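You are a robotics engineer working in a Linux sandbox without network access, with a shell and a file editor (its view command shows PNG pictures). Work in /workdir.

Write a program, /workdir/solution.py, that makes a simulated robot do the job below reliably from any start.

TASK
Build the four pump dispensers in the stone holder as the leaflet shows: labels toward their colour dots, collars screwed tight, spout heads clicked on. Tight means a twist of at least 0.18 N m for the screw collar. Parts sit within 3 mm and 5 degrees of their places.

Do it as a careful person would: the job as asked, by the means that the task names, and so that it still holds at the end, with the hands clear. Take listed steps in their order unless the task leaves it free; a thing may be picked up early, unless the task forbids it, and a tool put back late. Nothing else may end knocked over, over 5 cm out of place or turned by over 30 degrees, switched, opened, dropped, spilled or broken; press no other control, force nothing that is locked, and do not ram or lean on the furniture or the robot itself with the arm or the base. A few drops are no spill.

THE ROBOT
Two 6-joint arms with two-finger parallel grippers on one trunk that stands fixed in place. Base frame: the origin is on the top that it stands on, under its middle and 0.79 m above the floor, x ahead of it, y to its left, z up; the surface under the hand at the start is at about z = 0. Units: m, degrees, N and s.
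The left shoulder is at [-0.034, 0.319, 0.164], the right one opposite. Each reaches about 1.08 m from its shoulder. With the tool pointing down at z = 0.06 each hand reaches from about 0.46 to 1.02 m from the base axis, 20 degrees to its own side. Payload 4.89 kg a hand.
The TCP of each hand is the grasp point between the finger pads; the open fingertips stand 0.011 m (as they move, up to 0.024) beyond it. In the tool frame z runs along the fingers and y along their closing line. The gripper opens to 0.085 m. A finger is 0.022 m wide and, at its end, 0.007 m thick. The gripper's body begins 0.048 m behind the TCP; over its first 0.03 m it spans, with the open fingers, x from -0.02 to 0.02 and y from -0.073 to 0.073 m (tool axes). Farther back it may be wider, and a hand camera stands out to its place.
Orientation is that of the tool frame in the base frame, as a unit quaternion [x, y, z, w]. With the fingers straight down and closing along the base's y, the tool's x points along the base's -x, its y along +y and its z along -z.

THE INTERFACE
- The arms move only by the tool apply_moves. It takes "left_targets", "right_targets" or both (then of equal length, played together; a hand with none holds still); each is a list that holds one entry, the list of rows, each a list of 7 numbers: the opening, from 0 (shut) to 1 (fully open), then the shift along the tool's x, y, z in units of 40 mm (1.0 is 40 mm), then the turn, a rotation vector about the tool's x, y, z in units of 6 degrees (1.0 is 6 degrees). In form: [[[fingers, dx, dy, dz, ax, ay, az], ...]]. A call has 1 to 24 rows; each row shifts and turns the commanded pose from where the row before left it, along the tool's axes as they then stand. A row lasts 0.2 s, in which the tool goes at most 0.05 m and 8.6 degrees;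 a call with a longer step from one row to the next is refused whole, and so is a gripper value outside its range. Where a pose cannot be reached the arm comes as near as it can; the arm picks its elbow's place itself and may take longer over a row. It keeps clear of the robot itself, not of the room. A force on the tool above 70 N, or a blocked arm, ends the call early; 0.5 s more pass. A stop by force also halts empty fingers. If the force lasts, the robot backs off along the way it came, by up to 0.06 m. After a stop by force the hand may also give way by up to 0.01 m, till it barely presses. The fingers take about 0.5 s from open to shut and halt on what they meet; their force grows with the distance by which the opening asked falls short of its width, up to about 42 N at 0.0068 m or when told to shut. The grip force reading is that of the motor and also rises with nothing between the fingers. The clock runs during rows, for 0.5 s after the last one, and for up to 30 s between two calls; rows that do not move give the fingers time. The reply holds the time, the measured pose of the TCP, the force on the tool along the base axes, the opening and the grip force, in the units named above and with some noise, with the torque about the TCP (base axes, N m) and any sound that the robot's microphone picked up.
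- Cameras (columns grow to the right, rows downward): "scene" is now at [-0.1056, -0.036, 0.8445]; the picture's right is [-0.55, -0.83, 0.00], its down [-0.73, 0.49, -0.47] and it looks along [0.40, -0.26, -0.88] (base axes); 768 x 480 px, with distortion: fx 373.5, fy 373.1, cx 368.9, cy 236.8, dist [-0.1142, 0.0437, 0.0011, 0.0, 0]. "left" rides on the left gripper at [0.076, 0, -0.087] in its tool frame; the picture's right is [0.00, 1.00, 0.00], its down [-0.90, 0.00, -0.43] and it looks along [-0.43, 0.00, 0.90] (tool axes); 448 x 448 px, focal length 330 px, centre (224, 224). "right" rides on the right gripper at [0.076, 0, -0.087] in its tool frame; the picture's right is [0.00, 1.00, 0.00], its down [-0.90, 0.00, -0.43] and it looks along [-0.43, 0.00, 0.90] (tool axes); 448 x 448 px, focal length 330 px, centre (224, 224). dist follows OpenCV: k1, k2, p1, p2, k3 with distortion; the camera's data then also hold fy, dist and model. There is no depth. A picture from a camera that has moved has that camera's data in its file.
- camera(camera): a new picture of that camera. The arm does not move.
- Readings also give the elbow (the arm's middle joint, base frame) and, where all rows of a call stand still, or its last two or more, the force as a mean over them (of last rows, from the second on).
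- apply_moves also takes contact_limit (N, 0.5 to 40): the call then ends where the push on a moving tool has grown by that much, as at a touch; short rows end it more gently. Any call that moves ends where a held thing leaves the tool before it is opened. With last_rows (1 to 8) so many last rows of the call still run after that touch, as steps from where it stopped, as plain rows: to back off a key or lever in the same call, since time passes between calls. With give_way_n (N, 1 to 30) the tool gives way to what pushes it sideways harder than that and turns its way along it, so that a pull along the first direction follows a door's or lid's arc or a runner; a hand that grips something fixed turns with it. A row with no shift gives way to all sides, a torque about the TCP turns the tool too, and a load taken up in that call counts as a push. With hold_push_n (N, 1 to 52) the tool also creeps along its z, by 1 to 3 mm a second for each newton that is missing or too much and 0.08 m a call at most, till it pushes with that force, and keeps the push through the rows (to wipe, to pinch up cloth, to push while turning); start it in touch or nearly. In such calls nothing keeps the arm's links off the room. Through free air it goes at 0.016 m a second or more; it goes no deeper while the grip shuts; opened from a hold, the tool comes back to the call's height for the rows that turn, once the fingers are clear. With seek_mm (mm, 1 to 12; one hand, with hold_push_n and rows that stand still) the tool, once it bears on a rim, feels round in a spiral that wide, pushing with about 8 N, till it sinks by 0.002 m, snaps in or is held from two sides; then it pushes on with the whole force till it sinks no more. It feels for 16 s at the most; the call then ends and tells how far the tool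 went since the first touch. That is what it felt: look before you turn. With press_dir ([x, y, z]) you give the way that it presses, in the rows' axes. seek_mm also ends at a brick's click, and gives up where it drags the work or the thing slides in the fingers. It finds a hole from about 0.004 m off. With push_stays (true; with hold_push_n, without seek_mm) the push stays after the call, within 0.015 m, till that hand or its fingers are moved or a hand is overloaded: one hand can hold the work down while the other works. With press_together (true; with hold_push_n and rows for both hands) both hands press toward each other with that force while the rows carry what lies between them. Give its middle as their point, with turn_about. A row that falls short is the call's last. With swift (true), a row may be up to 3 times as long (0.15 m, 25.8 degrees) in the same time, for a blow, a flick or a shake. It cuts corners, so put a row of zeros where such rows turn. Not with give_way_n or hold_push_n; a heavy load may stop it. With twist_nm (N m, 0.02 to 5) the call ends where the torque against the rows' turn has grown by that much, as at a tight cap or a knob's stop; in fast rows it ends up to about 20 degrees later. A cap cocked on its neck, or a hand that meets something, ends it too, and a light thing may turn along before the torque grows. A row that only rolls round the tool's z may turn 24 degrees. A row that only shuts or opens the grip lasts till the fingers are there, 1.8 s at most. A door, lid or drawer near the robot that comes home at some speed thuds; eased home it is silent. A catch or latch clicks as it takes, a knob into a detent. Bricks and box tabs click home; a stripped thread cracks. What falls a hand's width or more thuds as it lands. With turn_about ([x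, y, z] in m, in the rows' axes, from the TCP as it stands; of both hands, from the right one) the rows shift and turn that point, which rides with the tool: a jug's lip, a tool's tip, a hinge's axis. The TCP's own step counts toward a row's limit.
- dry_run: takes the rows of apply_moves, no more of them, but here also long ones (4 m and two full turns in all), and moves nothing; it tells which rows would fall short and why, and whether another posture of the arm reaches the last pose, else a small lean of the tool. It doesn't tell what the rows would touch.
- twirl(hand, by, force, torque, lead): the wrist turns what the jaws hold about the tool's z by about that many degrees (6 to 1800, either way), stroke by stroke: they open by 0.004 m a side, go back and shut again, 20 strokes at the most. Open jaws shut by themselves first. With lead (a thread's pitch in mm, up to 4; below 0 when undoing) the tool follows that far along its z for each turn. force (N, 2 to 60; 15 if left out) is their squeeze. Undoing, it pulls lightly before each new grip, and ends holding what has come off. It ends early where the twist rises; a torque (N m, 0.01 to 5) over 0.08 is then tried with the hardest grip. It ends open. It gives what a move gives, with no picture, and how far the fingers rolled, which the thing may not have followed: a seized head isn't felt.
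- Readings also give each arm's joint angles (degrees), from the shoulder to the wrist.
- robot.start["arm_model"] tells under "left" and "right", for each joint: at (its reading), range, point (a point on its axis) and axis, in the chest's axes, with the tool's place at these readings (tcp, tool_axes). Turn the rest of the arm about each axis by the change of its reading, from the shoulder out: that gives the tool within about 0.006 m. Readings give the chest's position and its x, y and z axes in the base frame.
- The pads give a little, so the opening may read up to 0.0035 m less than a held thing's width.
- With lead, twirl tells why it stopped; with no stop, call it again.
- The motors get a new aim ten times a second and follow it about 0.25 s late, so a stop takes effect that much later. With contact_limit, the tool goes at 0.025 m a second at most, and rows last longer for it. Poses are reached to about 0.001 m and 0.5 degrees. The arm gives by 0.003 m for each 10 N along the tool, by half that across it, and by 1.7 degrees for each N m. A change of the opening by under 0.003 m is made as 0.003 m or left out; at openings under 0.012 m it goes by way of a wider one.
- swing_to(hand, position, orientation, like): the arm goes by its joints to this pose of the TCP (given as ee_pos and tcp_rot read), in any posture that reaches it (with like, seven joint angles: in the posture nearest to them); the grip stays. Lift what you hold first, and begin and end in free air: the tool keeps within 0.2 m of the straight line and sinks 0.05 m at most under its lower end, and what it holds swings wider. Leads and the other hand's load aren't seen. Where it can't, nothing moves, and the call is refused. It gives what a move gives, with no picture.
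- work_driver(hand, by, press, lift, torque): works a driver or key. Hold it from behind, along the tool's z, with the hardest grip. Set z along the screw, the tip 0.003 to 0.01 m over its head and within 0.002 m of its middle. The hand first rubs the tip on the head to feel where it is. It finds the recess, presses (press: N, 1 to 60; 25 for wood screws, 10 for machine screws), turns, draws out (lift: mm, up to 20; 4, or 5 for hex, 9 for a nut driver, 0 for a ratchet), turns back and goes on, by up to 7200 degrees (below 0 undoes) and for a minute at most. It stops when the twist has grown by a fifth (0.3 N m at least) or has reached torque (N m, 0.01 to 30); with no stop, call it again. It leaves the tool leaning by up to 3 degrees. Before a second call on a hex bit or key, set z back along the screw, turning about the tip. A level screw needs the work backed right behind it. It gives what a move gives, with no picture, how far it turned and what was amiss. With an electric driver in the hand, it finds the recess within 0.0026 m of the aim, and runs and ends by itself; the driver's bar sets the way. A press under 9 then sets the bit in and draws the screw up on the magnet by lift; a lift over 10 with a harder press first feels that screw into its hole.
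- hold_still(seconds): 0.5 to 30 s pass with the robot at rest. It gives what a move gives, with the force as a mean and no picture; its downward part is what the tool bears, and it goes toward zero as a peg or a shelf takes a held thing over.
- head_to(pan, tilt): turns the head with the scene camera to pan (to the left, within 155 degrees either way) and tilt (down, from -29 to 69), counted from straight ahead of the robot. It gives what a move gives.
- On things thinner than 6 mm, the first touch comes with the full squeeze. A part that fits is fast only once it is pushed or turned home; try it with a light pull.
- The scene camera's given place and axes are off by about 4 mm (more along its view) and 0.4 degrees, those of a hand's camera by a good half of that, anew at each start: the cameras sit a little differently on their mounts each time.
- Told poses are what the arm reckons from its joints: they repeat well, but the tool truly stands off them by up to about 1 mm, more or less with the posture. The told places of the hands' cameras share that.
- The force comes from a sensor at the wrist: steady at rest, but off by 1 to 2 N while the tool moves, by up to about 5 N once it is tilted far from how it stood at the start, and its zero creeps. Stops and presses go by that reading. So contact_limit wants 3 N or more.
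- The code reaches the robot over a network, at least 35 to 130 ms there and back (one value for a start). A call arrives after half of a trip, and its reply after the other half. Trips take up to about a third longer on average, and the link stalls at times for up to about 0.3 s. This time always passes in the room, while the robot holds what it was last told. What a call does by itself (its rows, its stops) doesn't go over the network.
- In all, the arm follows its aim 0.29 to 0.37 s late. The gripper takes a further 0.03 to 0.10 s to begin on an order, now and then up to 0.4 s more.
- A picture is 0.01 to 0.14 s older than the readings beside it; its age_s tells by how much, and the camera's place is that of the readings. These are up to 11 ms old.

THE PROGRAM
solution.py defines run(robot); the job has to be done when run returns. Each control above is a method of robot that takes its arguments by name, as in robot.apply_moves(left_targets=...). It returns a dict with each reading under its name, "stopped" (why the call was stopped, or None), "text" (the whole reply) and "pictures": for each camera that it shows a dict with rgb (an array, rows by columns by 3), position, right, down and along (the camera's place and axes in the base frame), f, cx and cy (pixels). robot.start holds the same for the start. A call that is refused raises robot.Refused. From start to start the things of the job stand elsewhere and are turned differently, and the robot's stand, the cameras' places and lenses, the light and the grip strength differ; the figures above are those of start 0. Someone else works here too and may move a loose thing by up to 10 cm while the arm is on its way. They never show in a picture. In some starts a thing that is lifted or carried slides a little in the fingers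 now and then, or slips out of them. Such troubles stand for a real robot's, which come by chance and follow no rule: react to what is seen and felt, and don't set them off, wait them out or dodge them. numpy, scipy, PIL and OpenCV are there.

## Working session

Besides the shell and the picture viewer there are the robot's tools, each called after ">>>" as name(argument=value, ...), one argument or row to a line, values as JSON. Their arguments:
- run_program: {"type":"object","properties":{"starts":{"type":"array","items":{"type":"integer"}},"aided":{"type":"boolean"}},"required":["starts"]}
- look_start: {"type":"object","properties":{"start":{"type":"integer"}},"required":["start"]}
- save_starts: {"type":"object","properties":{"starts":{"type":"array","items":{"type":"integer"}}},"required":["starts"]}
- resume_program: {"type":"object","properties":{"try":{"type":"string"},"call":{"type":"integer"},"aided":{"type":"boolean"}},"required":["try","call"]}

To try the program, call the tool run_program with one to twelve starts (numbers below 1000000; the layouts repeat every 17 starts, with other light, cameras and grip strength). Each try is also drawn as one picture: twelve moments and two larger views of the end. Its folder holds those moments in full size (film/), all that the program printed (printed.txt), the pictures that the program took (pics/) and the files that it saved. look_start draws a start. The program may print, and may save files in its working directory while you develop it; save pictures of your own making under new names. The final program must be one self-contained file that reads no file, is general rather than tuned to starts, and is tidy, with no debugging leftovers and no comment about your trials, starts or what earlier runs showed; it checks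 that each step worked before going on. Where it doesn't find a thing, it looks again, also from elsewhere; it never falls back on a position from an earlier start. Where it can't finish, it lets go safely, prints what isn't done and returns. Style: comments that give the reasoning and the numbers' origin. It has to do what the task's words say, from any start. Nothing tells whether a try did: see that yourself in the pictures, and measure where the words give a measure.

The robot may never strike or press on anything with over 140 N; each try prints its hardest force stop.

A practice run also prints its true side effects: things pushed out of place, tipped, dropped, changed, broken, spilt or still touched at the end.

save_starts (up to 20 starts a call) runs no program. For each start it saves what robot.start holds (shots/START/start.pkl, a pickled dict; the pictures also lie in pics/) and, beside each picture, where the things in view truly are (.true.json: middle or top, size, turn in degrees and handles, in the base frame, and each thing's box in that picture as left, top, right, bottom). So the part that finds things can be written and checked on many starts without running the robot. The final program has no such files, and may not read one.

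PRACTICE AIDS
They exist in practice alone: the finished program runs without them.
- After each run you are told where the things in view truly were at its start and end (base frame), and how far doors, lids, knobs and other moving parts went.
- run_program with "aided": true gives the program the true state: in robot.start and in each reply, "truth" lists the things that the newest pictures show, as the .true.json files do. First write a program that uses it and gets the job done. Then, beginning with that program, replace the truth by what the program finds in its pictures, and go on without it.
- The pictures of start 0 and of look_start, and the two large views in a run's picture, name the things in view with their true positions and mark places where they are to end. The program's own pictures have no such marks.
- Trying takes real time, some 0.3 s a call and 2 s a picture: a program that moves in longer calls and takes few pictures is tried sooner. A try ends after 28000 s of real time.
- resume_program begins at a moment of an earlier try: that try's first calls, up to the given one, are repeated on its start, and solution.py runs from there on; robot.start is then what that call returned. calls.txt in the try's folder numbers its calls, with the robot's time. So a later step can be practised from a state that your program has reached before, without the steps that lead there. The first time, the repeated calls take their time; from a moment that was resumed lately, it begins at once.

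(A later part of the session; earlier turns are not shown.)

```bash
cd /workdir; cat src/a_geometry.py src/b_room.py
```

```text
import copy
import functools

import numpy as np
import cv2
from scipy.ndimage import maximum_filter, minimum_filter
from scipy.optimize import linear_sum_assignment
from scipy.spatial.transform import Rotation

UP = np.array([0.0, 0.0, 1.0])


class Trouble(Exception):
    """A step did not work out as it should."""


class Missing(Trouble):
    """A part is no longer where it was thought to be."""

    def __init__(self, thing, text):
        super().__init__(text)
        self.thing = thing


def turn(axis, degrees):
    """Rotation matrices about "x", "y" or "z", one for each of the angles."""
    i, j = {"x": (1, 2), "y": (2, 0), "z": (0, 1)}[axis]
    angle = np.radians(degrees)
    m = np.zeros(np.shape(angle) + (3, 3))
    m[..., 3 - i - j, 3 - i - j] = 1
    m[..., i, i] = m[..., j, j] = np.cos(angle)
    m[..., j, i] = np.sin(angle)
    m[..., i, j] = -m[..., j, i]
    return m


def wrap(degrees, period=360):
    return (degrees + period / 2) % period - period / 2


def bearing(v):
    return np.degrees(np.arctan2(v[..., 1], v[..., 0]))


def unit(v):
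    return v / np.maximum(np.linalg.norm(v, axis=-1, keepdims=True), 1e-12)


def transposed(m):
    return np.swapaxes(m, -1, -2)


def apply(m, v):
    return (m @ np.asarray(v, float)[..., None])[..., 0]


def grid(*axes):
    """All combinations of the given values, as one flat array for each axis."""
    return [a.ravel() for a in np.meshgrid(*axes, indexing="ij")]


# ---------------------------------------------------------------------------------------------
# The arms. Lengths and joint ranges are those of robot.start["arm_model"]. The left arm is the
# mirror image of the right one. Joints: base, shoulder, elbow and three of the wrist (degrees).
# ---------------------------------------------------------------------------------------------
SHOULDER = np.array([0.06, -0.42, 0.164])   # where the right arm's first two axes cross
UPPER_ARM, FOREARM, WRIST, TOOL = 0.425, 0.392, 0.100, 0.242
UPPER_SIDE, FORE_SIDE, WRIST_SIDE = 0.138, 0.007, 0.134   # offsets from the arm's plane
# The joint ranges, less a few degrees. The elbow and the second wrist joint also stay off their
# straight positions, where small steps of the tool would ask for large ones of the joints.
JOINT_MIN = np.array([-166, -92, 12, -60, 25, -171])
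JOINT_MAX = np.array([166, 108, 160, 268, 155, 171])
DOWN = np.diag([-1.0, 1.0, -1.0])
MIRROR = {"right": np.eye(3), "left": np.diag([1.0, -1.0, 1.0])}


def pointing(heading, lean=0.0):
    """The tool pointing down with its camera toward heading; with lean the wrist falls back,
    away from the camera's side. The fingers always close along a level line."""
    return turn("z", heading - 180.0) @ DOWN @ turn("y", lean)


def forward(hand, q):
    """The corners of the arm from the shoulder to the TCP, and the tool's axes."""
    q = np.asarray(q, float)
    side = np.array([0.0, 1.0, 0.0])
    pitch = turn("y", q[..., 1] + q[..., 2] - q[..., 3])
    axes = pitch @ turn("x", 90 - q[..., 4]) @ DOWN @ turn("z", q[..., 5])
    elbow = UPPER_ARM * turn("y", q[..., 1])[..., 2]
    wrist = elbow + FOREARM * turn("y", q[..., 1] + q[..., 2])[..., 2]
    centre = wrist + WRIST_SIDE * side + WRIST * pitch[..., 0]
    corners = np.stack([0 * elbow, 0 * elbow + UPPER_SIDE * side, elbow + UPPER_SIDE * side,
                        elbow + FORE_SIDE * side, wrist + FORE_SIDE * side,
                        wrist + WRIST_SIDE * side, centre, centre + TOOL * axes[..., 2]], -2)
    base, m = turn("z", q[..., 0]), MIRROR[hand]
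    return (corners @ transposed(base) + SHOULDER) @ m, m @ base @ axes @ m


def inverse(hand, p, axes):
    """The elbow-up joint angles for these tool poses; NaN where there are none."""
    m = MIRROR[hand]
    p, axes = np.asarray(p, float) @ m, m @ axes @ m
    centre = p - TOOL * axes[..., 2] - SHOULDER
    with np.errstate(invalid="ignore", divide="ignore"):
        q0 = bearing(centre) - np.degrees(np.arcsin(WRIST_SIDE / np.hypot(centre[..., 0], centre[..., 1])))
        back = turn("z", -q0)
        centre, axes = apply(back, centre), back @ axes
        roll = np.degrees(np.arcsin(axes[..., 1, 2]))
        pitch = np.degrees(np.arctan2(-axes[..., 0, 2], -axes[..., 2, 2]))
        q5 = bearing((transposed(turn("y", pitch) @ turn("x", roll) @ DOWN) @ axes)[..., 0])
        wrist = centre - WRIST * turn("y", pitch)[..., 0]
        bend = np.arccos((wrist[..., 0] ** 2 + wrist[..., 2] ** 2 - UPPER_ARM ** 2 - FOREARM ** 2)
                         / (2 * UPPER_ARM * FOREARM))
    q1 = np.degrees(np.arctan2(wrist[..., 0], wrist[..., 2])
                    - np.arctan2(FOREARM * np.sin(bend), UPPER_ARM + FOREARM * np.cos(bend)))
    q2 = np.degrees(bend)
    return np.stack([wrap(q0), q1, q2, wrap(q1 + q2 - pitch - 104) + 104, 90 - roll, q5], -1)


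def fingertip(width):
    """How far the fingertips stand beyond the TCP: they swing on 60 mm links, from the given
    0.011 m when open to 0.024 m when nearly shut."""
    return np.sqrt(0.060 ** 2 - (width / 2 - 0.005) ** 2) - 0.0358


def hand_balls(width):
    """Balls (x, y, z, radius; tool frame) that cover a hand: the two fingers first."""
    tip, half = fingertip(width), width / 2
    finger = [(x, half + 0.004, tip - 0.004, 0.004) for x in (-0.007, 0, 0.007)]
    finger += [(x, half + 0.006, tip - 0.015, 0.006) for x in (-0.005, 0.005)]
    finger += [(0, half + 0.010, tip - 0.030, 0.011), (0, half + 0.016, tip - 0.048, 0.017)]
    knuckle = [(0, 0.042 + half / 3, -0.066, 0.020), (0, 0.022, -0.070, 0.022)]
    mirrored = lambda balls: balls + [(x, -y, z, r) for x, y, z, r in balls]
    body = [(0, 0, -0.100, 0.040), (0, 0, -0.135, 0.040), (-0.040, 0, -0.095, 0.026),
            (0.050, 0, -0.110, 0.015), (0.082, 0, -0.100, 0.024)]   # the last: bracket and camera
    return np.array(mirrored(finger) + mirrored(knuckle) + body)


FINGER_BALLS = 14
# Balls along the links: from corner, to corner, radius, places between the two corners.
LINKS = [(0, 1, 0.062, (0.5, 0.96)),                        # shoulder housing
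         (1, 2, 0.063, (-0.047,)),                          # its heel, 0.02 m past the axis
         (1, 2, 0.055, np.linspace(0.1, 0.9, 8)),           # upper arm
         (2, 3, 0.064, (0, 0.5, 1)),                        # elbow
         (3, 4, 0.045, np.linspace(0.12, 0.9, 9)),          # forearm
         (4, 5, 0.048, (0, 0.5, 1)), (5, 6, 0.048, (-0.2, 0.5, 1)), (6, 7, 0.045, (-0.1, 0.17, 0.33))]
LINK_OF_BALL = np.array([k for k, link in enumerate(LINKS) for _ in link[3]])
LINK_RADII = np.array([LINKS[k][2] for k in LINK_OF_BALL])
LINK_WEIGHTS = np.array([(1 - t) * np.eye(8)[a] + t * np.eye(8)[b] for a, b, _, ts in LINKS for t in ts])


def robot_balls(hand, q, tool_balls):
    """Centres (for each posture) and radii of the balls that cover an arm and its hand."""
    corners, axes = forward(hand, q)
    at_tool = corners[..., 7:, :] + tool_balls[:, :3] @ transposed(axes)
    return np.concatenate([LINK_WEIGHTS @ corners, at_tool], -2), np.append(LINK_RADII, tool_balls[:, 3])


# ---------------------------------------------------------------------------------------------
# The room, as far as the arms must keep off it, and paths through it.
# ---------------------------------------------------------------------------------------------
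def block(middle, half_x, half_y, top, yaw=0.0, corner=0.0, bottom=-1.0):
    """An upright prism with rounded corners."""
    return (middle[0], middle[1], np.cos(np.radians(yaw)), np.sin(np.radians(yaw)),
            half_x, half_y, corner, bottom, top)


def post(middle, radius, top, bottom=-1.0):
    return block(middle, radius, radius, top, corner=radius, bottom=bottom)


def distances(points, blocks):
    """Signed distance from each point to the nearest of the blocks."""
    if not len(blocks):
        return np.ones(points.shape[:-1])
    x, y, c, s, half_x, half_y, corner, bottom, top = np.array(blocks, np.float32).T
    points = points.astype(np.float32)
    dx, dy, z = points[..., :1] - x, points[..., 1:2] - y, points[..., 2:]
    a, b = abs(c * dx + s * dy) - half_x + corner, abs(c * dy - s * dx) - half_y + corner
    outside = lambda a, b: (np.sqrt(np.maximum(a, 0) ** 2 + np.maximum(b, 0) ** 2)
                            + np.minimum(np.maximum(a, b), 0))
    return outside(outside(a, b) - corner, np.maximum(bottom - z, z - top)).min(-1)


def gaps(centres, radii, other_centres, other_radii):
    """The narrowest gap between two sets of balls."""
    squares = ((centres ** 2).sum(-1)[..., None] + (other_centres ** 2).sum(-1)[..., None, :]
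               - 2 * centres @ transposed(other_centres))
    return (np.sqrt(np.maximum(squares, 0)) - radii[:, None] - other_radii).min((-1, -2))


# The far side of the bench holds the leaflet, which leans back from x = 0.47 m, and other
# people's bottles, up to 0.27 m high; the wall comes at 0.69 m. All of it is taken as one stair.
BACKDROP = [block((x + 1, 0), 1, 3, top) for x, top in
            ((0.475, 0.06), (0.505, 0.21), (0.550, 0.285), (0.660, 2.0))]
RIM = 0.016       # clears the rim of a tray
CLUTTER = 0.055   # trays, the rack, a brush, a pack of wipes: only fingers go lower than this
CEILING = 0.115   # no loose part is higher, wherever somebody may have put it since we looked
# Out of the other arm's way: the left arm over its own side, the right one upright and turned back.
PARKED = {"left": np.array([-8.0, -20, 110, 90, 90, 0]), "right": np.array([160.0, 5, 25, 30, 90, 0])}
OTHER = {"left": "right", "right": "left"}


class Room:
    def __init__(self, scene_camera):
        # The robot refuses to come nearer than about 0.1 m to the axis of a base.
        self.bases = {hand: [post(SHOULDER @ m, 0.100, 0.12), post(SHOULDER @ m, 0.088, 0.245)]
                      for hand, m in MIRROR.items()}
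        self.fixed = BACKDROP + [post((0, 0), 0.055, 0.17)]
        for t in np.linspace(0, 1, 6):   # the mast, up to the scene camera
            p = (1 - t) * np.array([-0.02, 0, 0.22]) + t * scene_camera
            self.fixed.append(post(p, 0.05 + 0.02 * t, p[2] + 0.08, p[2] - 0.08))
        self.random = np.random.default_rng(0)

    def leeway(self, hand, q, tool_balls, blocks, other_q, level=CEILING):
        """By how much (m) each posture clears everything, beyond the margins; below 0 it is out.
        All stays above the level; in close work, under the ceiling, the fingers may go lower."""
        shape, q, close = np.shape(q)[:-1], np.reshape(q, (-1, 6)), level < CEILING
        with np.errstate(invalid="ignore"):
            valid = np.all((q >= JOINT_MIN) & (q <= JOINT_MAX), -1)
        result, q = np.full(len(q), -1.0), q[valid]
        centres, radii = robot_balls(hand, q, tool_balls)
        link = np.append(LINK_OF_BALL, np.full(len(tool_balls), len(LINKS)))
        finger = np.isin(np.arange(len(link)), len(LINK_OF_BALL) + np.arange(FINGER_BALLS))
        shoulder, upper, fore, wrist, tool = link < 2, link < 3, link == 4, link > 4, link == len(LINKS)
        margin = np.where(shoulder, 0.003, np.where(finger, 0.0015, 0.006) if close else 0.012)
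        floor = np.where(shoulder | (finger & close), -1, level)
        other = robot_balls(OTHER[hand], other_q, hand_balls(0.085))
        # With the wrist over the base's own offset circle, the base would have to whip round.
        corners = forward(hand, q)[0]
        off_axis = np.linalg.norm((corners[:, 6] - corners[:, 0])[:, :2], axis=-1)
        result[valid] = np.min([
            (distances(centres, blocks) - radii - margin).min(-1),
            (distances(centres, self.fixed + self.bases[OTHER[hand]]) - radii - 0.003).min(-1),
            (distances(centres[:, wrist], self.bases[hand]) - radii[wrist] - 0.003).min(-1),
            (centres[..., 2] - radii - floor).min(-1),
            gaps(centres, radii, *other) - 0.025,
            gaps(centres[:, wrist], radii[wrist], centres[:, upper], radii[upper]) - 0.022,
            gaps(centres[:, tool], radii[tool], centres[:, fore], radii[fore]) - 0.010,
            off_axis - 0.160], 0)
        return result.reshape(shape)

    def path(self, hand, start, goal, tool_balls, blocks, other_q):
        """Postures from start to goal with clear joint-linear moves between them, or None."""
        leeway = lambda q: self.leeway(hand, q, tool_balls, blocks, other_q)
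        # An arm that stands a little too near something may still leave.
        allowed = max(min(leeway(start), 0) - 0.002, -0.05)
        length = lambda a, b: np.abs((b - a) * [0.8, 0.8, 0.5, 0.3, 0.3, 0.1]).sum(-1)

        def clear(a, b):
            way = np.linspace(a, b, int(length(a, b) / 1.2) + 2)   # steps of about 0.02 m
            need = allowed * np.clip(1 - length(start, way) / 15, 0, 1) - 0.002
            return all((leeway(way[part]) >= need[part]).all() for part in (np.s_[::5], np.s_[:]))

        if clear(start, goal):
            return [start, goal]
        # The shoulder housing turns with the base: what stands in its way bars every path.
        housing = robot_balls(hand, np.linspace(start, goal, 60), tool_balls)[0][:, LINK_OF_BALL.searchsorted(1) - 1]
        if (distances(housing, blocks) < LINK_RADII[0]).any():
            return None
        # Try random stops on the way, the least roundabout first, and stops with the arm drawn in.
        vias = start + self.random.uniform(-0.1, 1.1, (300, 1)) * (goal - start)
        change = self.random.normal(0, 1, (300, 3)) * [12, 25, 35] * self.random.uniform(0.2, 1, (300, 1))
        vias[:, :3] += change
        vias[:, 3] += change[:, 1] + change[:, 2]   # keeps the tool's lean
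        vias[:, 5] = start[5] + self.random.uniform(0, 1, 300) * (goal[5] - start[5])
        vias = vias[leeway(vias) > 0.005]
        vias = list(vias[np.argsort(length(start, vias) + length(vias, goal))])
        drawn_in = [np.array([q[0], -24, 54, 30, 90, 0]) for q in (start, goal)]
        from_start, to_goal = [], []
        for batch in (vias[:12], drawn_in, vias[12:60]):
            pairs = []
            for via in batch:
                first, last = clear(start, via), clear(via, goal)
                if first and last:
                    return [start, via, goal]
                pairs += [(via, b) for b in to_goal if first] + [(a, via) for a in from_start if last]
                from_start += [via] * first
                to_goal += [via] * last
            pairs.sort(key=lambda w: length(start, w[0]) + length(*w) + length(w[1], goal))
            for a, b in pairs[:40]:
                if clear(a, b):
                    return [start, a, b, goal]
        return None


class Arm:
    """One arm: its readings and its simple moves."""
    FULL = 0.085   # the gripper's widest opening

    def __init__(self, robot, hand):
        self.robot, self.hand = robot, hand
        self.opening = self.FULL   # as last asked
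        self.load = None           # the thing in the fingers, in the tool's frame
        self.read(robot.start)

    def read(self, reply):
        reading = lambda name: np.array(reply[f"{self.hand}_{name}"], float)
        self.p, self.axes = reading("ee_pos"), Rotation.from_quat(reading("tcp_rot")).as_matrix()
        self.q = np.delete(reading("joint angles"), 2)   # the third of the seven is a dummy
        self.width, self.force, self.torque = float(reading("gripper_width")), reading("wrist_force"), reading("moment")
        self.reply = reply
        return reply

    def rows(self, points, axes, opening=None):
        """Rows that lead from the measured pose through these poses."""
        points, axes = np.vstack([self.p, points]), np.concatenate([[self.axes], axes])
        back = transposed(axes[:-1])
        shifts = apply(back, np.diff(points, axis=0)) / 0.04
        turns = Rotation.from_matrix(back @ axes[1:]).as_rotvec(degrees=True) / 6
        fingers = np.full(len(shifts), (self.opening if opening is None else opening) / self.FULL)
        return np.column_stack([fingers, shifts, turns]).tolist()

    def still(self, count=1, opening=None):
        return [[(self.opening if opening is None else opening) / self.FULL] + [0.0] * 6] * count

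    def play(self, rows, **options):
        self.opening = rows[-1][0] * self.FULL
        return self.read(self.robot.apply_moves(**{f"{self.hand}_targets": [rows]}, **options))

    def grip(self, opening):
        self.play(self.still(1, opening))
        return self.width

    def stopped(self):
        """Whether the last move was cut short; if the load has left the fingers, says so instead."""
        if self.load and self.width < GRIP[self.load.kind][0] - 0.005:
            lost, self.load = self.load.carried_by(self.p, self.axes), None
            raise Missing(lost, f"a {lost.kind} slipped out of the fingers")
        return bool(self.reply["stopped"])

    def rows_to(self, p, axes, step, opening=None):
        swing = Rotation.from_matrix(self.axes.T @ axes).as_rotvec()
        count = int(max(np.linalg.norm(p - self.p) / step, np.degrees(np.linalg.norm(swing)) / 7.5)) + 1
        t = np.arange(1, count + 1)[:, None] / count
        return self.rows(self.p + t * (p - self.p), self.axes @ Rotation.from_rotvec(t * swing).as_matrix(), opening)

    def move(self, rows):
        """Plays rows through free air, where nothing should stop them."""
        self.play(rows)
        if self.stopped():
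            raise Trouble(f"the {self.hand} arm was stopped: {self.reply['stopped']}")

    def line(self, p, axes=None, step=0.035, opening=None):
        """Goes straight to a pose; the last row lets the arm, which lags, come to rest."""
        rows = self.rows_to(p, self.axes if axes is None else axes, step, opening) + self.still(1, opening)
        for i in range(0, len(rows), 24):
            self.move(rows[i:i + 24])

    def settle(self, p, axes, opening=None):
        """Goes to a pose and takes out what error is left."""
        for _ in range(2):
            self.line(p, axes, opening=opening)
            if np.linalg.norm(self.p - p) < 0.0004:
                break
        if np.linalg.norm(self.p - p) > 0.003:
            raise Trouble(f"the {self.hand} arm does not get where it should")

    def feel(self, p, axes, force):
        """Goes slowly toward a pose, 0.12 m off at most; tells whether it met this force on the way."""
        self.play(self.rows_to(p, axes, 0.005)[:24], contact_limit=force)
        return self.stopped()

    def follow(self, path, opening=None):
        """Follows joint-linear moves by rows of at most 0.04 m and 7.5 degrees."""
        way = np.concatenate([np.linspace(a, b, 100) for a, b in zip(path, path[1:])])
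        corners, axes = forward(self.hand, way)
        shift = np.linalg.norm(np.diff(corners[:, 7], axis=0), axis=-1)
        swing = np.degrees(Rotation.from_matrix(transposed(axes[:-1]) @ axes[1:]).magnitude())
        done = np.append(0, np.cumsum(np.maximum(shift / 0.04, swing / 7.5) + 1e-6))
        marks = np.append(np.linspace(0, done[-1], int(done[-1]) + 2)[1:], done[-1])   # the last twice: to rest
        corners, axes = forward(self.hand, np.column_stack([np.interp(marks, done, q) for q in way.T]))
        for i in range(0, len(marks), 24):
            self.move(self.rows(corners[i:i + 24, 7], axes[i:i + 24], opening))

    def twirl(self, **options):
        self.read(self.robot.twirl(hand=self.hand, **options))
        self.opening = self.width

    def swing(self, q):
        corners, axes = forward(self.hand, q)
        self.read(self.robot.swing_to(hand=self.hand, position=corners[7].tolist(), like=np.insert(q, 2, 0).tolist(),
                                      orientation=Rotation.from_matrix(axes).as_quat().tolist()))
```

```bash
cd /workdir; cat src/c_things.py
```

```text
# ---------------------------------------------------------------------------------------------
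# The parts of the set, as measured in close pictures (m). Each has its origin in the middle of
# its foot, z up, and its front (dots, label, spout) toward its own -y.
# ---------------------------------------------------------------------------------------------
POCKET_X = (-0.102, -0.034, 0.034, 0.102)
POCKET_FLOOR, HOLDER_TOP, DOT_Y = 0.010, 0.032, -0.033
HEIGHT = {"holder": HOLDER_TOP, "bottle": 0.093, "pump": 0.102, "collar": 0.017, "head": 0.020}
# Height of a part's foot over the bottle's foot when it is home.
HOME = {"bottle": 0.0, "pump": 0.023, "collar": 0.081, "head": 0.1125}
STEPS = ("bottle", "pump", "collar", "head")   # the leaflet's order
ROUND = ("pump", "collar")
# Width between the pads, opening to come down with, and the height over the part's foot that the
# pads stay above: a bottle is held by its upper body, a pump by the boss over its flange.
GRIP = {"bottle": (0.044, 0.060, 0.048), "pump": (0.0135, 0.034, 0.0735),
        "collar": (0.030, 0.046, 0.003), "head": (0.020, 0.036, 0.003)}
TRAY = 0.006                                   # height of a tray's floor
AXIS = (0, 0)


def ring(radius, z, middle=AXIS):
    """A circle on a level face: a hole's rim or a dot."""
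    return post(middle, radius, z, z), "t"


# Each shape is a list of blocks, with those of their edges that show in a picture:
# t the top rim, o only so much of it as is outline, b the bottom rim, s the outline of the sides.
SHAPES = {
    "holder": [(block(AXIS, 0.140, 0.043, HOLDER_TOP, 0, 0.005, 0), "t")]
              + [(block((x, 0), 0.0246, 0.0246, HOLDER_TOP, 0, 0.008, HOLDER_TOP), "t") for x in POCKET_X]
              + [ring(0.0058, HOLDER_TOP, (x, DOT_Y)) for x in POCKET_X],
    "bottle": [(block(AXIS, 0.0218, 0.0218, 0.074, 0, 0.0058, 0), "bs"),
               (block(AXIS, 0.0211, 0.0211, 0.076, 0, 0.007, 0.074), "o"),
               (post(AXIS, 0.0111, 0.093, 0.076), "t"), ring(0.0089, 0.093)],
    "pump": [(post(AXIS, 0.0025, 0.036, 0), "bs"), (post(AXIS, 0.005, 0.0455, 0.036), ""),        # tube, cone
             (post(AXIS, 0.0074, 0.0693, 0.0455), "bs"), (post(AXIS, 0.0116, 0.072, 0.0693), "tb"),   # body, flange
             (post(AXIS, 0.0067, 0.0826, 0.072), "os"),                                           # boss
             (post(AXIS, 0.004, 0.100, 0.0826), "s"), (post(AXIS, 0.0033, 0.1017, 0.100), "o")],  # stem
    "collar": [(post(AXIS, 0.0151, 0.0142, 0), "bs"), (post(AXIS, 0.01425, 0.017, 0.0142), "t"),
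               ring(0.0073, 0.017), ring(0.012, 0)],
    "head": [(post(AXIS, 0.0099, 0.019, 0.001), "s"), (post(AXIS, 0.0091, 0.020, 0.019), "t"),
             (post(AXIS, 0.0091, 0.001, 0), "b"), ring(0.0045, 0),
             (block((0, -0.0197), 0.0036, 0.0102, 0.018, 0, 0.001, 0.0135), "obs")],
    # The light grey sides of the two open finger pads, in the tool's frame.
    "pads": [(block((0.011, y), 0.00005, 0.00255, 0.0078, 0, 0, -0.0263), "tbs") for y in (-0.04685, 0.04685)]}
# Balls (x, y, z, radius) that cover a part that is carried or lies on its side.
BALLS = {"bottle": [(x, y, z, 0.019) for x in (-0.008, 0.008) for y in (-0.008, 0.008) for z in (0.019, 0.05)],
         "pump": [(0, 0, z, r) for z, r in ((0.003, 0.003), (0.014, 0.005), (0.028, 0.006), (0.045, 0.009), (0.065, 0.012))],
         "collar": [(0, 0, 0.015, 0.017)],
         "head": [(0, 0, 0.012, 0.012), (0, -0.022, 0.014, 0.009)]}


@functools.lru_cache(None)
def outline(solid):
    """Points around a block, a millimetre apart or 120 in all, the outward directions there, and
    the closed line that they lie on."""
    x, y, _, _, half_x, half_y, corner, _, _ = solid
    angle = np.radians(np.add.outer([0, 90, 180, 270], np.linspace(0, 90, 10)).ravel())
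    centres = np.repeat([[1, 1], [-1, 1], [-1, -1], [1, -1]], 10, 0) * [half_x - corner, half_y - corner]
    loop = centres + corner * np.column_stack([np.cos(angle), np.sin(angle)]) + [x, y]
    loop, angle = np.vstack([loop, loop[:1]]), np.append(angle, 2 * np.pi)
    length = np.append(0, np.cumsum(np.linalg.norm(np.diff(loop, axis=0), axis=1)))
    count = min(int(length[-1] / 0.001) + 1, 120)
    marks = (np.arange(count) + 0.5) * length[-1] / count
    angle, zero = np.interp(marks, length, angle), np.zeros(count)
    return (np.column_stack([np.interp(marks, length, c) for c in loop.T] + [zero]),
            np.column_stack([np.cos(angle), np.sin(angle), zero]), loop)


def pinch_depth(kind):
    """How far beyond the TCP the pads pinch a part: 6 mm from their tips."""
    return fingertip(GRIP[kind][0]) - 0.006


def hand_shape(width):
    """What the hand's camera sees of the fingers, in the tool's frame."""
    tip, half, shape = fingertip(width), width / 2, []
    for side in (-1, 1):
        shape += [(block((0, side * (half + 0.0037)), 0.011, 0.0037, tip - 0.001, 0, 0, tip - 0.0375), ""),
                  (block((0, side * (half + 0.011)), 0.007, 0.004, tip - 0.009, 0, 0, tip - 0.040), ""),
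                  (block((0, side * (half + 0.030)), 0.014, 0.026, tip - 0.039, 0, 0, -0.080), "")]
    return shape + [(block(AXIS, 0.020, 0.040, -0.054, 0, 0, -0.080), "")]


class Thing:
    def __init__(self, kind, p, yaw=0.0, axes=None):
        self.kind, self.p = kind, np.array(p, float)
        self.axes = turn("z", yaw) if axes is None else axes
        self.pocket = None              # of a part that is in the holder, or is to go there
        self.colour = None              # of a bottle
        self.faced = kind != "bottle"   # whether we know which side is its front
        self.shape = SHAPES.get(kind)
        self.barred = ()                # headings at which the fingers met something beside it
        self.score = 0.0                # the share of its edges that the pictures showed

    @property
    def yaw(self):
        return bearing(self.axes[:, 0])

    @property
    def upright(self):
        return self.axes[2, 2] > 0.9

    @property
    def lying(self):
        return abs(self.axes[2, 2]) < 0.9

    @property
    def direction(self):
        """The bearing of its axis if it lies, else its yaw."""
        return bearing(self.axes[:, 2]) if self.lying else self.yaw

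    @property
    def heights(self):
        corners = np.vstack([outline(b)[0] + z * UP for b, _ in SHAPES[self.kind] for z in b[7:]])
        return self.p[2] + corners @ self.axes[2]

    @property
    def floor(self):
        return self.heights.min()

    @property
    def middle(self):
        return self.at(0, 0, HEIGHT.get(self.kind, 0) / 2)

    def at(self, x, y, z):
        return self.p + self.axes @ (x, y, z)

    def moved(self, p, axes):
        """A copy of this thing in another pose."""
        other = copy.copy(self)
        other.p, other.axes = np.array(p, float), axes
        return other

    def turned(self, swing=np.eye(3), shift=0.0):
        """A copy, turned about its middle and shifted."""
        return self.moved(self.middle + shift + swing @ (self.p - self.middle), swing @ self.axes)

    def carried_by(self, p, axes):
        """From a tool's frame to the room."""
        return self.moved(p + axes @ self.p, axes @ self.axes)

    def seen_from(self, p, axes):
        """From the room to a tool's frame."""
        return self.moved(axes.T @ (self.p - p), axes.T @ self.axes)

    def depth(self, points):
        """How deep these points lie inside it; below 0 outside."""
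        return -distances((points - self.p) @ self.axes, [b for b, _ in self.shape if b[8] > b[7]])

    def overlaps(self, other):
        """Whether the two would stand in one another."""
        return other.depth(np.array([self.middle, self.at(0, 0, 0.85 * HEIGHT[self.kind])])).max() > -0.005

    def blocks(self):
        """The room that it takes."""
        if not self.upright:
            balls = [(self.at(x, y, z), r) for x, y, z, r in BALLS[self.kind]]
            return [post(p, r, p[2] + r) for p, r in balls]
        return [block(self.at(x, y, 0), half_x, half_y, self.p[2] + top, self.yaw, corner, self.p[2] + bottom)
                for (x, y, _, _, half_x, half_y, corner, bottom, top), _ in self.shape if top > bottom]


def rest_poses(kind, fallen=False):
    """The ways in which a thing stands, or may lie after a fall, with its middle over the origin.
    Its floor is put halfway between the bench and a tray."""
    # Tilt, turn about its own axis, height of its middle, and the turn after which it looks the same.
    ways = {"holder": [(0, 0, 0.013, 180)],
            "bottle": [(0, 0, 0.0465, 90), (90, 0, 0.022, 360)],
            "pump": [(0, 0, 0.057, 1), (82.5, 0, 0.009, 360), (104, 0, 0.0165, 360)],   # on its tube or its stem
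            "collar": [(0, 0, 0.0085, 1), (180, 0, 0.0085, 1), (90, 0, 0.015, 180)],
            "head": [(0, 0, 0.010, 360), (180, 0, 0.010, 360), (90, 78, 0.010, 360), (90, -78, 0.010, 360)]}[kind]
    poses = []
    for tilt, roll, height, span in ways[1:] if fallen else ways[:1]:
        for yaw in np.arange(0, span, 4 if kind == "holder" else 5 if kind == "pump" else 10):
            axes = turn("z", yaw) @ turn("x", tilt) @ turn("z", roll)
            poses.append(Thing(kind, (height + TRAY / 2) * UP - HEIGHT[kind] / 2 * axes[:, 2], axes=axes))
            if kind == "pump" and not fallen:   # the rack hides its tube
                poses[-1].shape = SHAPES[kind][2:]
    return poses
```

```bash
cd /workdir; cat src/d_eyes.py
```

```text
# ---------------------------------------------------------------------------------------------
# Seeing. A part is found and measured by laying the edges of its shape over those of pictures.
# ---------------------------------------------------------------------------------------------
CAMERA_PLACE = np.array([0.076, 0.0, -0.087])                              # as given, tool frame
CAMERA_AXES = turn("y", -25.5) @ np.array([[0, -1, 0], [1, 0, 0], [0, 0, 1.0]])   # right, down, along
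SURE = 0.5          # a thing is there if this share of its edges is; clutter gives up to about 0.45
CLEAR_EDGE = 0.06   # change of brightness per pixel, as a share of it, that counts as a full edge
# Spots on each thing that are dark or pale in any light: holes, black and white plastic, stone.
TONES = {"holder": ("pale", [(x, y, HOLDER_TOP) for x in (-0.068, 0, 0.068) for y in (-0.03, 0.03)]),
         "bottle": ("dark", [(0, 0, 0.093)]), "pump": ("pale", [(0, 0, 0.072), (0, 0, 0.095)]),
         "collar": ("dark", [(0, 0, 0.015)]), "head": ("dark", [(0, 0, 0.012), (0, -0.022, 0.016)])}
SIGHT = np.append([0.0015, 0.003, 0.005, 0.008], np.arange(0.012, 0.16, 0.005))   # steps along a ray


def shape_edges(shape, eye):
    """Points on the edges of a shape as seen from the eye, and the edges' directions."""
    points, directions = [], []
    for solid, shown in shape:
        around, outward, loop = outline(solid)
        bottom, top = solid[7:]
        facing = ((eye - around) * outward).sum(1) > 0
        for letter, z, part in (("t", top, np.s_[:]), ("b", bottom, np.s_[:]), ("o", top, facing != (eye[2] > top))):
            if letter in shown:
                points.append(around[part] + z * UP)
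                directions.append(np.cross(UP, outward[part]))
        if "s" in shown and facing.any():
            off = wrap(bearing(loop - eye[:2]) - bearing(solid[:2] - eye[:2]))
            heights = np.arange(bottom + 0.001, top - 0.0005, 0.001)
            for x, y in loop[[off.argmin(), off.argmax()]]:
                points.append([x, y, 0] + np.outer(heights, UP))
                directions.append(np.tile(UP, (len(heights), 1)))
    return np.vstack(points), np.vstack(directions)


class View:
    """What a hand's camera has in sight from p; hand lists the fingers and their load."""

    def __init__(self, data, p, axes, hand):
        self.f, self.centre, self.size = data["f"], np.array([data["cx"], data["cy"]]), len(data["rgb"])
        self.p, self.axes, self.hand = p, axes, hand

    def project(self, points):
        v = (points - self.p) @ self.axes
        return self.centre - 0.5 + self.f * v[..., :2] / np.maximum(v[..., 2:], 0.01)

    def pixels(self, points):
        """Rows and columns; what lies outside the picture comes to its border, which is not free."""
        pixels = np.rint(self.project(points)).clip(0, self.size - 1).astype(int)
        return pixels[..., 1], pixels[..., 0]

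    def faces(self, thing):
        """Whether the thing is in the picture or near its border."""
        return abs(self.project(thing.middle) - self.centre).max() < 0.75 * self.size

    def shows(self, points, things, framed=True):
        """Which of the points lie in the picture with none of the things in front of them."""
        pixels = self.project(points)
        shown = ((pixels > 4) & (pixels < self.size - 5)).all(-1) | (not framed)
        sight = unit(self.p - points)
        for thing in things:
            if shown.any():
                ray = points[shown, None] + SIGHT[:, None] * sight[shown, None]
                shown[shown] = thing.depth(ray).max(-1) < 0.0002
        return shown

    def free(self):
        """Where the camera sees past the hand, worked out for squares of four pixels."""
        v, u = grid(*[np.arange(2.0, self.size, 4)] * 2)
        rays = unit(np.column_stack([u - self.centre[0], v - self.centre[1], 0 * u + self.f])) @ self.axes.T
        return self.shows(self.p + 0.19 * rays, self.hand).reshape(self.size // 4, -1).repeat(4, 0).repeat(4, 1)

    def edges(self, thing, others, spacing=2.0, framed=True):
        """The thing's edge points in sight, about so many pixels apart, and their normals in
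        the picture."""
        points, directions = shape_edges(thing.shape, (self.p - thing.p) @ thing.axes)
        points, directions = thing.p + points @ thing.axes.T, directions @ thing.axes.T
        pixels = self.project(points)
        steps = np.minimum(np.linalg.norm(np.diff(pixels, axis=0), axis=1), spacing)
        keep = np.diff(np.append(0, np.cumsum(steps)) // spacing, prepend=-1) > 0
        keep[keep] = self.shows(points[keep], [thing] + near(thing, others), framed)
        along = unit(self.project(points[keep] + 0.0001 * directions[keep]) - pixels[keep])
        return points[keep], along[:, ::-1] * [1, -1]


class Picture(View):
    def __init__(self, data, p, axes, hand):
        super().__init__(data, p, axes, hand)
        self.rgb = data["rgb"].astype(np.float32)
        smooth = cv2.GaussianBlur(self.rgb, (0, 0), 0.7)
        self.slopes = [cv2.Scharr(smooth, -1, *d, scale=1 / 32) for d in ((1, 0), (0, 1))]
        # Edges are judged against the brightness around them; the added share keeps grain out.
        self.level = cv2.GaussianBlur(self.rgb.mean(-1), (0, 0), 3) + 0.25 * np.median(self.rgb.mean(-1)) + 4
        self.maps = {}

    def tones(self):
        """Where the picture is dark and where it is pale, against the brightness of the bench."""
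        smooth = cv2.blur(self.rgb, (3, 3))
        most, least = smooth.max(-1), smooth.min(-1)
        bench = np.median(most[self.free])
        return {"dark": minimum_filter(most, 5) < 0.65 * bench,
                "pale": maximum_filter((least > 0.6 * bench) & (least > 0.65 * most), 5)}

    @staticmethod
    def sample(image, pixels, smooth=cv2.INTER_LINEAR):
        flat = pixels.reshape(len(pixels), -1, 2).astype(np.float32)
        values = cv2.remap(image, flat, None, smooth, borderMode=cv2.BORDER_REPLICATE)
        return values.reshape(pixels.shape[:-1] + image.shape[2:])

    @staticmethod
    def strength(dx, dy, nx, ny):
        """How strongly the colours change along a normal, and along it only."""
        size = lambda v: np.sqrt((v * v).mean(-1))
        return size(dx * nx + dy * ny) - 0.7 * size(dx * ny - dy * nx)

    def edge_maps(self, slack):
        """For eight directions, how clear an edge there is within so many pixels."""
        if slack not in self.maps:
            angles = np.arange(8, dtype=np.float32) * np.pi / 8
            maps = np.array([self.strength(*self.slopes, np.cos(a), np.sin(a)) / self.level for a in angles])
            maps = maximum_filter(np.clip(maps / CLEAR_EDGE, 0, 1), (1, 2 * slack + 1, 2 * slack + 1))
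            self.maps[slack] = maps - 0.5 * np.roll(maps, 4, 0)   # print has edges every way
        return self.maps[slack]

    def nearest_edges(self, points, normals, reach):
        """For each point, the offset (pixels) along its normal to the best edge, and how clear it is."""
        offsets = np.arange(-reach, reach + 0.1, 0.25)
        pixels = self.project(points)
        line = pixels[:, None] + offsets[:, None] * normals[:, None]
        dx, dy = (self.sample(slope, line, cv2.INTER_CUBIC) for slope in self.slopes)
        strength = self.strength(dx, dy, normals[:, None, :1], normals[:, None, 1:])
        strength = strength / self.sample(self.level, pixels)[:, None] / CLEAR_EDGE
        before, here, after = strength[:, :-2], strength[:, 1:-1], strength[:, 2:]
        peaks = np.where((here >= before) & (here > after), np.maximum(here, 0), 0)
        best = np.arange(len(points)), (np.sqrt(peaks) * (1 - 0.6 * (offsets[1:-1] / reach) ** 2)).argmax(1)
        bend = np.maximum(2 * here[best] - before[best] - after[best], 1e-6)
        between = np.clip(0.5 * (after[best] - before[best]) / bend, -0.5, 0.5)
        return offsets[1:-1][best[1]] + 0.25 * between, np.minimum(peaks[best], 1)

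    def share_of(self, thing, others):
        """The share of the thing's edges that the picture shows where they should be."""
        points, normals = self.edges(thing, others + self.hand)
        if len(points) < 12:
            return 0.0
        offsets, clear = self.nearest_edges(points, normals, 2.5)
        return np.mean(clear * (abs(offsets) < 1.25))

    def colours_at(self, points, thing, others):
        """The colours of those points on a thing that are in sight."""
        return self.rgb[self.pixels(points[self.shows(points, [thing] + near(thing, others) + self.hand)])]


def near(thing, others):
    """Those of the others that are near enough to hide some of the thing."""
    span = lambda t: 0.14 if t.kind in ("holder", "rack", "hand") else 0.07
    return [t for t in others if np.linalg.norm((t.p - thing.p)[:2]) < span(t) + span(thing)]


def fit(thing, pictures, others, spread, frame=np.eye(3), pivot=None, reaches=(3, 2.5, 2, 1.5, 1.5)):
    """The thing, moved till its edges lie on those in the pictures. spread tells how far off it
    may be: three shifts (m) and three turns (degrees) along the frame's axes. An edge is looked
    for within reach (pixels), which narrows from round to round."""
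    spread = np.append(spread[:3], np.radians(spread[3:]))
    pivot = thing.middle if pivot is None else pivot
    change, first = np.zeros(6), thing
    for reach in reaches:
        slopes, offsets, weights = [], [], []
        for picture in pictures:
            points, normals = picture.edges(thing, others + picture.hand)
            if len(points):
                offset, clear = picture.nearest_edges(points, normals, reach)
                arms = points - pivot - frame @ change[:3]
                moves = [np.broadcast_to(a, arms.shape) for a in frame.T] + [np.cross(a, arms) for a in frame.T]
                shifts = picture.project(points + 1e-5 * np.array(moves)) - picture.project(points)
                slopes.append((shifts * normals).sum(-1).T / 1e-5)
                offsets.append(offset)
                weights.append(clear)
        if sum(map(len, offsets)) < 12:
            return None
        slopes, offsets, clear = np.vstack(slopes) * spread, np.concatenate(offsets), np.concatenate(weights)
        step, prior = np.zeros(6), change / np.maximum(spread, 1e-9)
        for _ in range(6):   # neighbouring points err alike: four of them weigh as one of 0.5 pixels
            weight = clear / (1 + ((offsets - slopes @ step) / (0.4 * reach)) ** 2) ** 2
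            step = np.linalg.solve(slopes.T * weight @ slopes + np.eye(6), slopes.T @ (weight * offsets) - prior)
        change = change + step * spread
        swing = Rotation.from_rotvec(frame @ change[3:]).as_matrix()
        thing = first.moved(pivot + frame @ change[:3] + swing @ (first.p - pivot), swing @ first.axes)
    thing.score = np.mean(clear * (abs(offsets - slopes @ step) < 1))
    return thing


def match(thing, pictures, others, shifts, slack, held=False):
    """How well the pictures show the thing, give or take slack (m), at each of these shifts from
    where it is; from 0 to 1."""
    found, looked, most = np.zeros(len(shifts)), 0, 12
    for picture in (picture for picture in pictures if picture.faces(thing)):
        blur = int(np.clip(np.rint(slack * picture.f / np.linalg.norm(thing.middle - picture.p) - 0.5), 1, 5))
        points, normals = picture.edges(thing, others + picture.hand * held, 1.5 + blur, framed=False)
        v, u = picture.pixels(points + shifts[:, None])
        shown = picture.free[v, u] | held
        directions = np.rint(bearing(normals) / 22.5).astype(int) % 8
        found += (picture.edge_maps(blur)[directions, v, u] * shown).sum(1)
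        looked, most = looked + shown.sum(1), max(most, len(points))
    return found / np.maximum(looked, 0.7 * most)   # a glimpse of a corner is not enough


def has_tones(thing, picture, shifts):
    """Whether the picture shows the thing's place, at each shift, and is as dark or pale there
    as the thing would make it."""
    tone, spots = TONES[thing.kind]
    if thing.kind == "bottle" and thing.lying:   # its dark hole only shows from above
        return picture.free[picture.pixels(thing.middle + shifts)]
    pixels = [picture.pixels(thing.at(*spot) + shifts) for spot in spots]
    shown, fits = np.array([picture.free[at] for at in pixels]), np.array([picture.tones[tone][at] for at in pixels])
    return (shown.mean(0) > 0.7) & (fits | ~shown).all(0)


def settle_on(thing, pictures, others, height=0.003):
    """The thing, fitted as one that rests on something. Round things keep their yaw."""
    tilt, yaw = 6 * thing.lying, 6 * (thing.lying or thing.kind not in ROUND)
    return fit(thing, [picture for picture in pictures if picture.faces(thing)], others,
               [0.004, 0.004, height * (thing.kind != "holder"), tilt, tilt, yaw], reaches=(5, 3.5, 2.5, 2, 1.5, 1.5))


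def search(poses, pictures, others, low, high, count):
    """Up to count things that rest in one of the poses, with their middles between two corners
    of the bench; the clearest first."""
    step = 0.006 if poses[0].kind == "holder" else 0.003
    x, y = grid(np.arange(low[0], high[0], step), np.arange(low[1], high[1], step))
    places = np.column_stack([x, y, 0 * x])
    places = places[distances(places + 0.012 * UP, [b for other in others for b in other.blocks()]) > 0.003]
    cells = (places[:, :2] - low) // 0.09 @ [100, 1]   # over a cell, a thing looks much the same
    guesses = []
    for pose in poses:
        likely = np.any([has_tones(pose, picture, places) for picture in pictures], 0)
        for cell in np.unique(cells[likely]):
            here = places[likely & (cells == cell)]
            scores = match(pose.turned(shift=here.mean(0)), pictures, [], here - here.mean(0), 0.7 * step)
            for _ in range(3):
                best = here[scores.argmax()]
                guesses.append((scores.max(), pose.turned(shift=best)))
                scores = scores * (np.linalg.norm(here - best, axis=1) > 0.02)
    tried = []
    for score, guess in sorted(guesses, key=lambda guess: -guess[0]):
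        if score > 0.15 and len(tried) < 4 * count + 8 and sum(np.linalg.norm(guess.middle - t.middle) < 0.012 for t in tried) < 2:
            tried.append(guess)
    found = []
    for thing in sorted(filter(None, (settle_on(guess, pictures, others) for guess in tried)), key=lambda t: -t.score):
        if len(found) < count and not any(thing.overlaps(t) for t in others + found):
            thing = settle_on(thing, pictures, others + found)   # those found so far may hide some of it
            if thing and thing.score > SURE and any(has_tones(thing, picture, np.zeros(3)) for picture in pictures):
                found.append(thing)
    return found


def measure(thing, pictures, others):
    """The thing as the pictures show it, if the last of them has it within about 10 mm of where
    it is thought to be; else None. A part in the holder has less play, and a known height."""
    fitted = thing.pocket is not None
    steps = 0.0015 * (np.arange(-3, 4) if fitted else np.arange(-6, 7))
    shifts = np.column_stack(grid(steps, steps, [0.0]))
    turns = [0] if thing.kind in ROUND and not thing.lying else [0, -2, 2] if thing.kind == "holder" else [0, -8, 8]
    guesses = [thing.turned(turn("z", angle)) for angle in turns]
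    scores = np.array([match(guess, pictures[-1:], others, shifts, 0.001) for guess in guesses])
    k, i = np.unravel_index((scores - 5 * np.linalg.norm(shifts, axis=1)).argmax(), scores.shape)
    seen = settle_on(guesses[k].turned(shift=shifts[i]), pictures, others, 0 if fitted else 0.003)
    if seen and not fitted and thing.kind != "holder":
        # Pictures tell the distance less well than a known floor does. Pumps hang 3 mm over their tray.
        floors = np.array([TRAY + 0.003] if thing.kind == "pump" and thing.upright else [0, TRAY])
        drop, sight = floors[abs(floors - seen.floor).argmin()] - seen.floor, seen.middle - pictures[-1].p
        if abs(drop) < 0.007:
            seen = settle_on(seen.turned(shift=sight * drop / sight[2]), pictures, others, 0)
    return seen if seen and pictures[-1].share_of(seen, others) > SURE else None


def on_axis(part, picture, others):
    """A part that sits on a bottle's axis, at the height at which the picture shows it; or None."""
    shifts = np.outer(np.arange(-0.012, 0.0161, 0.001), UP)
    guess = part.turned(shift=shifts[match(part, [picture], others, shifts, 0.001).argmax()])
    seen = fit(guess, [picture], others, [0.0005, 0.0005, 0.003, 1, 1, 6 * (part.kind not in ROUND)], reaches=(4, 3, 2, 1.5, 1.5))
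    return seen if seen and picture.share_of(seen, others) > SURE else None


def in_hand(load, picture):
    """The load, in the tool's frame, as it now sits in the fingers; None if it isn't seen there.
    It may have slid down between the pads, or turned about the line between them."""
    tool = picture.hand[0]
    thing, bare = load.carried_by(tool.p, tool.axes), copy.copy(picture)
    bare.hand = [tool]
    pads = tool.p + pinch_depth(load.kind) * tool.axes[:, 2]
    x, y, down = grid(np.arange(-0.003, 0.0031, 0.001), [-0.001, 0, 0.001], np.arange(-0.006, 0.03, 0.001))
    shifts = np.outer(x, tool.axes[:, 0]) + np.outer(y, tool.axes[:, 1]) - np.outer(down, UP)
    best = -1, None, None
    for angle in np.arange(-24, 25, 3):
        swing = Rotation.from_rotvec(angle * tool.axes[:, 1], degrees=True).as_matrix()
        guess = thing.moved(pads + swing @ (thing.p - pads), swing @ thing.axes)
        scores = match(guess, [bare], [], shifts, 0.0006, held=True)
        scores = scores - 0.004 * abs(angle) - 15 * np.hypot(x, y) - 0.04 * np.minimum(abs(down) / 0.003, 1)
        if scores.max() > best[0]:
            best = scores.max(), guess, shifts[scores.argmax()]
    _, guess, shift = best
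    # Sliding and shifting sideways look much alike: unless it clearly slid, trust the grip's height.
    slid, sight, along = abs(shift[2]) > 0.0025, thing.middle - picture.p, np.cross(tool.axes[:, 1], UP)
    seen = fit(guess.turned(shift=shift if slid else shift - sight * shift[2] / sight[2]), [bare], [],
               [0.0007 if slid else 0.002, 0.001, 0.003 if slid else 0.0004, 0.7, 2, 2 * (load.kind not in ROUND)],
               np.column_stack([along, np.cross(UP, along), UP]), pads + shift)
    return seen.seen_from(tool.p, tool.axes) if seen and seen.score > 0.3 else None


def hue(colours):
    """A colour by its ratios, which light changes little, and only a quarter of its brightness."""
    level = np.log(np.median(colours, 0) + 8)
    return level - 0.75 * level.mean()


def read_dots(holder, pictures, others):
    """Turns the holder's front to the side with the dots, and gives their colours."""
    readings = []
    for side in (holder, holder.turned(turn("z", 180))):
        patch = np.column_stack(grid([-0.002, 0, 0.002], [-0.002, 0, 0.002], [0])) @ side.axes.T
        colours = [np.vstack([picture.colours_at(side.at(x, DOT_Y, HOLDER_TOP) + patch, side, others) for picture in pictures])
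                   for x in POCKET_X]
        if min(map(len, colours)) >= 5:
            hues = np.array([hue(c) for c in colours])
            readings.append((hues.std(0).sum(), side.axes, hues))
    variety, axes, hues = max(readings, key=lambda reading: reading[0], default=(0, None, None))
    if variety < 0.4:   # bare stone is much the same all along
        return None
    holder.axes = axes
    return hues


def read_bottle(bottle, pictures, others):
    """Notes the bottle's colour, and turns its front to the side that bears the label."""
    sides = [bottle.moved(bottle.p, bottle.axes @ turn("z", 90 * k)) for k in range(4)]
    on_label = np.column_stack(grid(np.linspace(-0.012, 0.012, 7), [-0.022], np.linspace(0.037, 0.063, 9)))
    beside = np.column_stack(grid(np.linspace(-0.012, 0.012, 7), [-0.022], [0.024, 0.028, 0.071]))
    shoulder = np.column_stack(grid(np.linspace(-0.014, 0.014, 7), [-0.015, -0.017], [0.0762]))
    paleness, body = np.full(4, np.nan), []
    for k, side in enumerate(sides):
        ratios = []
        for picture in pictures:
            label, plain, top = (picture.colours_at(side.p + points @ side.axes.T, side, others)
                                 for points in (on_label, beside, shoulder))
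            body += list(top)
            turned_to_us = unit(picture.p - side.at(0, -0.022, 0.05)) @ -side.axes[:, 1] > 0.2
            if turned_to_us and len(label) > 0.3 * len(on_label) and len(plain) > 0.3 * len(beside):
                ratios.append(np.percentile(label.min(1), 70) / (np.median(plain.min(1)) + 1))
        paleness[k] = np.median(ratios) if ratios else np.nan
    if len(body) > 10:
        bottle.colour = hue(body)
    # White paper is half as pale again as the palest plastic. Three bare sides tell the fourth.
    if len(body) > 10 and (np.nan_to_num(paleness).max() > 1.35 or np.isnan(paleness).sum() == 1):
        bottle.axes, bottle.faced = sides[np.nan_to_num(paleness, nan=1.35).argmax()].axes, True


class Camera:
    """The camera on a hand."""

    def __init__(self, arm):
        self.arm, self.data = arm, arm.robot.start["pictures"][arm.hand]
        self.place, self.axes, self.score = CAMERA_PLACE, CAMERA_AXES, SURE
        self.calibrate()

    def calibrate(self):
        """Finds how the camera truly sits on its mount, from a picture of the open fingers. It is
        said to be off by about 2 mm and 0.25 degrees."""
        if self.score > 0.8 or self.arm.width < Arm.FULL - 0.001:
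            return
        picture, pads = Picture(self.data, CAMERA_PLACE, CAMERA_AXES, []), Thing("pads", (0, 0, 0))
        shifts = np.column_stack(grid(*[np.arange(-0.008, 0.0081, 0.0007)] * 3))
        pads.p = shifts[match(pads, [picture], [], shifts, 0.0005, held=True).argmax()]
        pads = fit(pads, [picture], [], [0.004] * 3 + [0.35] * 3, pivot=pads.p + CAMERA_PLACE)
        if pads and pads.score > self.score:
            self.place, self.axes, self.score = pads.axes.T @ (CAMERA_PLACE - pads.p), pads.axes.T @ CAMERA_AXES, pads.score

    def view(self, p, axes, kind=View):
        """What it has in sight with the tool in this pose."""
        hand = Thing("hand", p, axes=axes)
        hand.shape = hand_shape(self.arm.width)
        load = [self.arm.load.carried_by(p, axes)] if self.arm.load else []
        return kind(self.data, p + axes @ self.place, axes @ self.axes, [hand] + load)

    def take(self):
        self.data = self.arm.robot.camera(camera=self.arm.hand)["pictures"][self.arm.hand]
        self.calibrate()
        # The picture's own axes have more digits than the reading of the tool's.
        told = np.column_stack([self.data[name] for name in ("right", "down", "along")])
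        return self.view(self.arm.p, Rotation.from_matrix(told @ CAMERA_AXES.T).as_matrix(), Picture)
```

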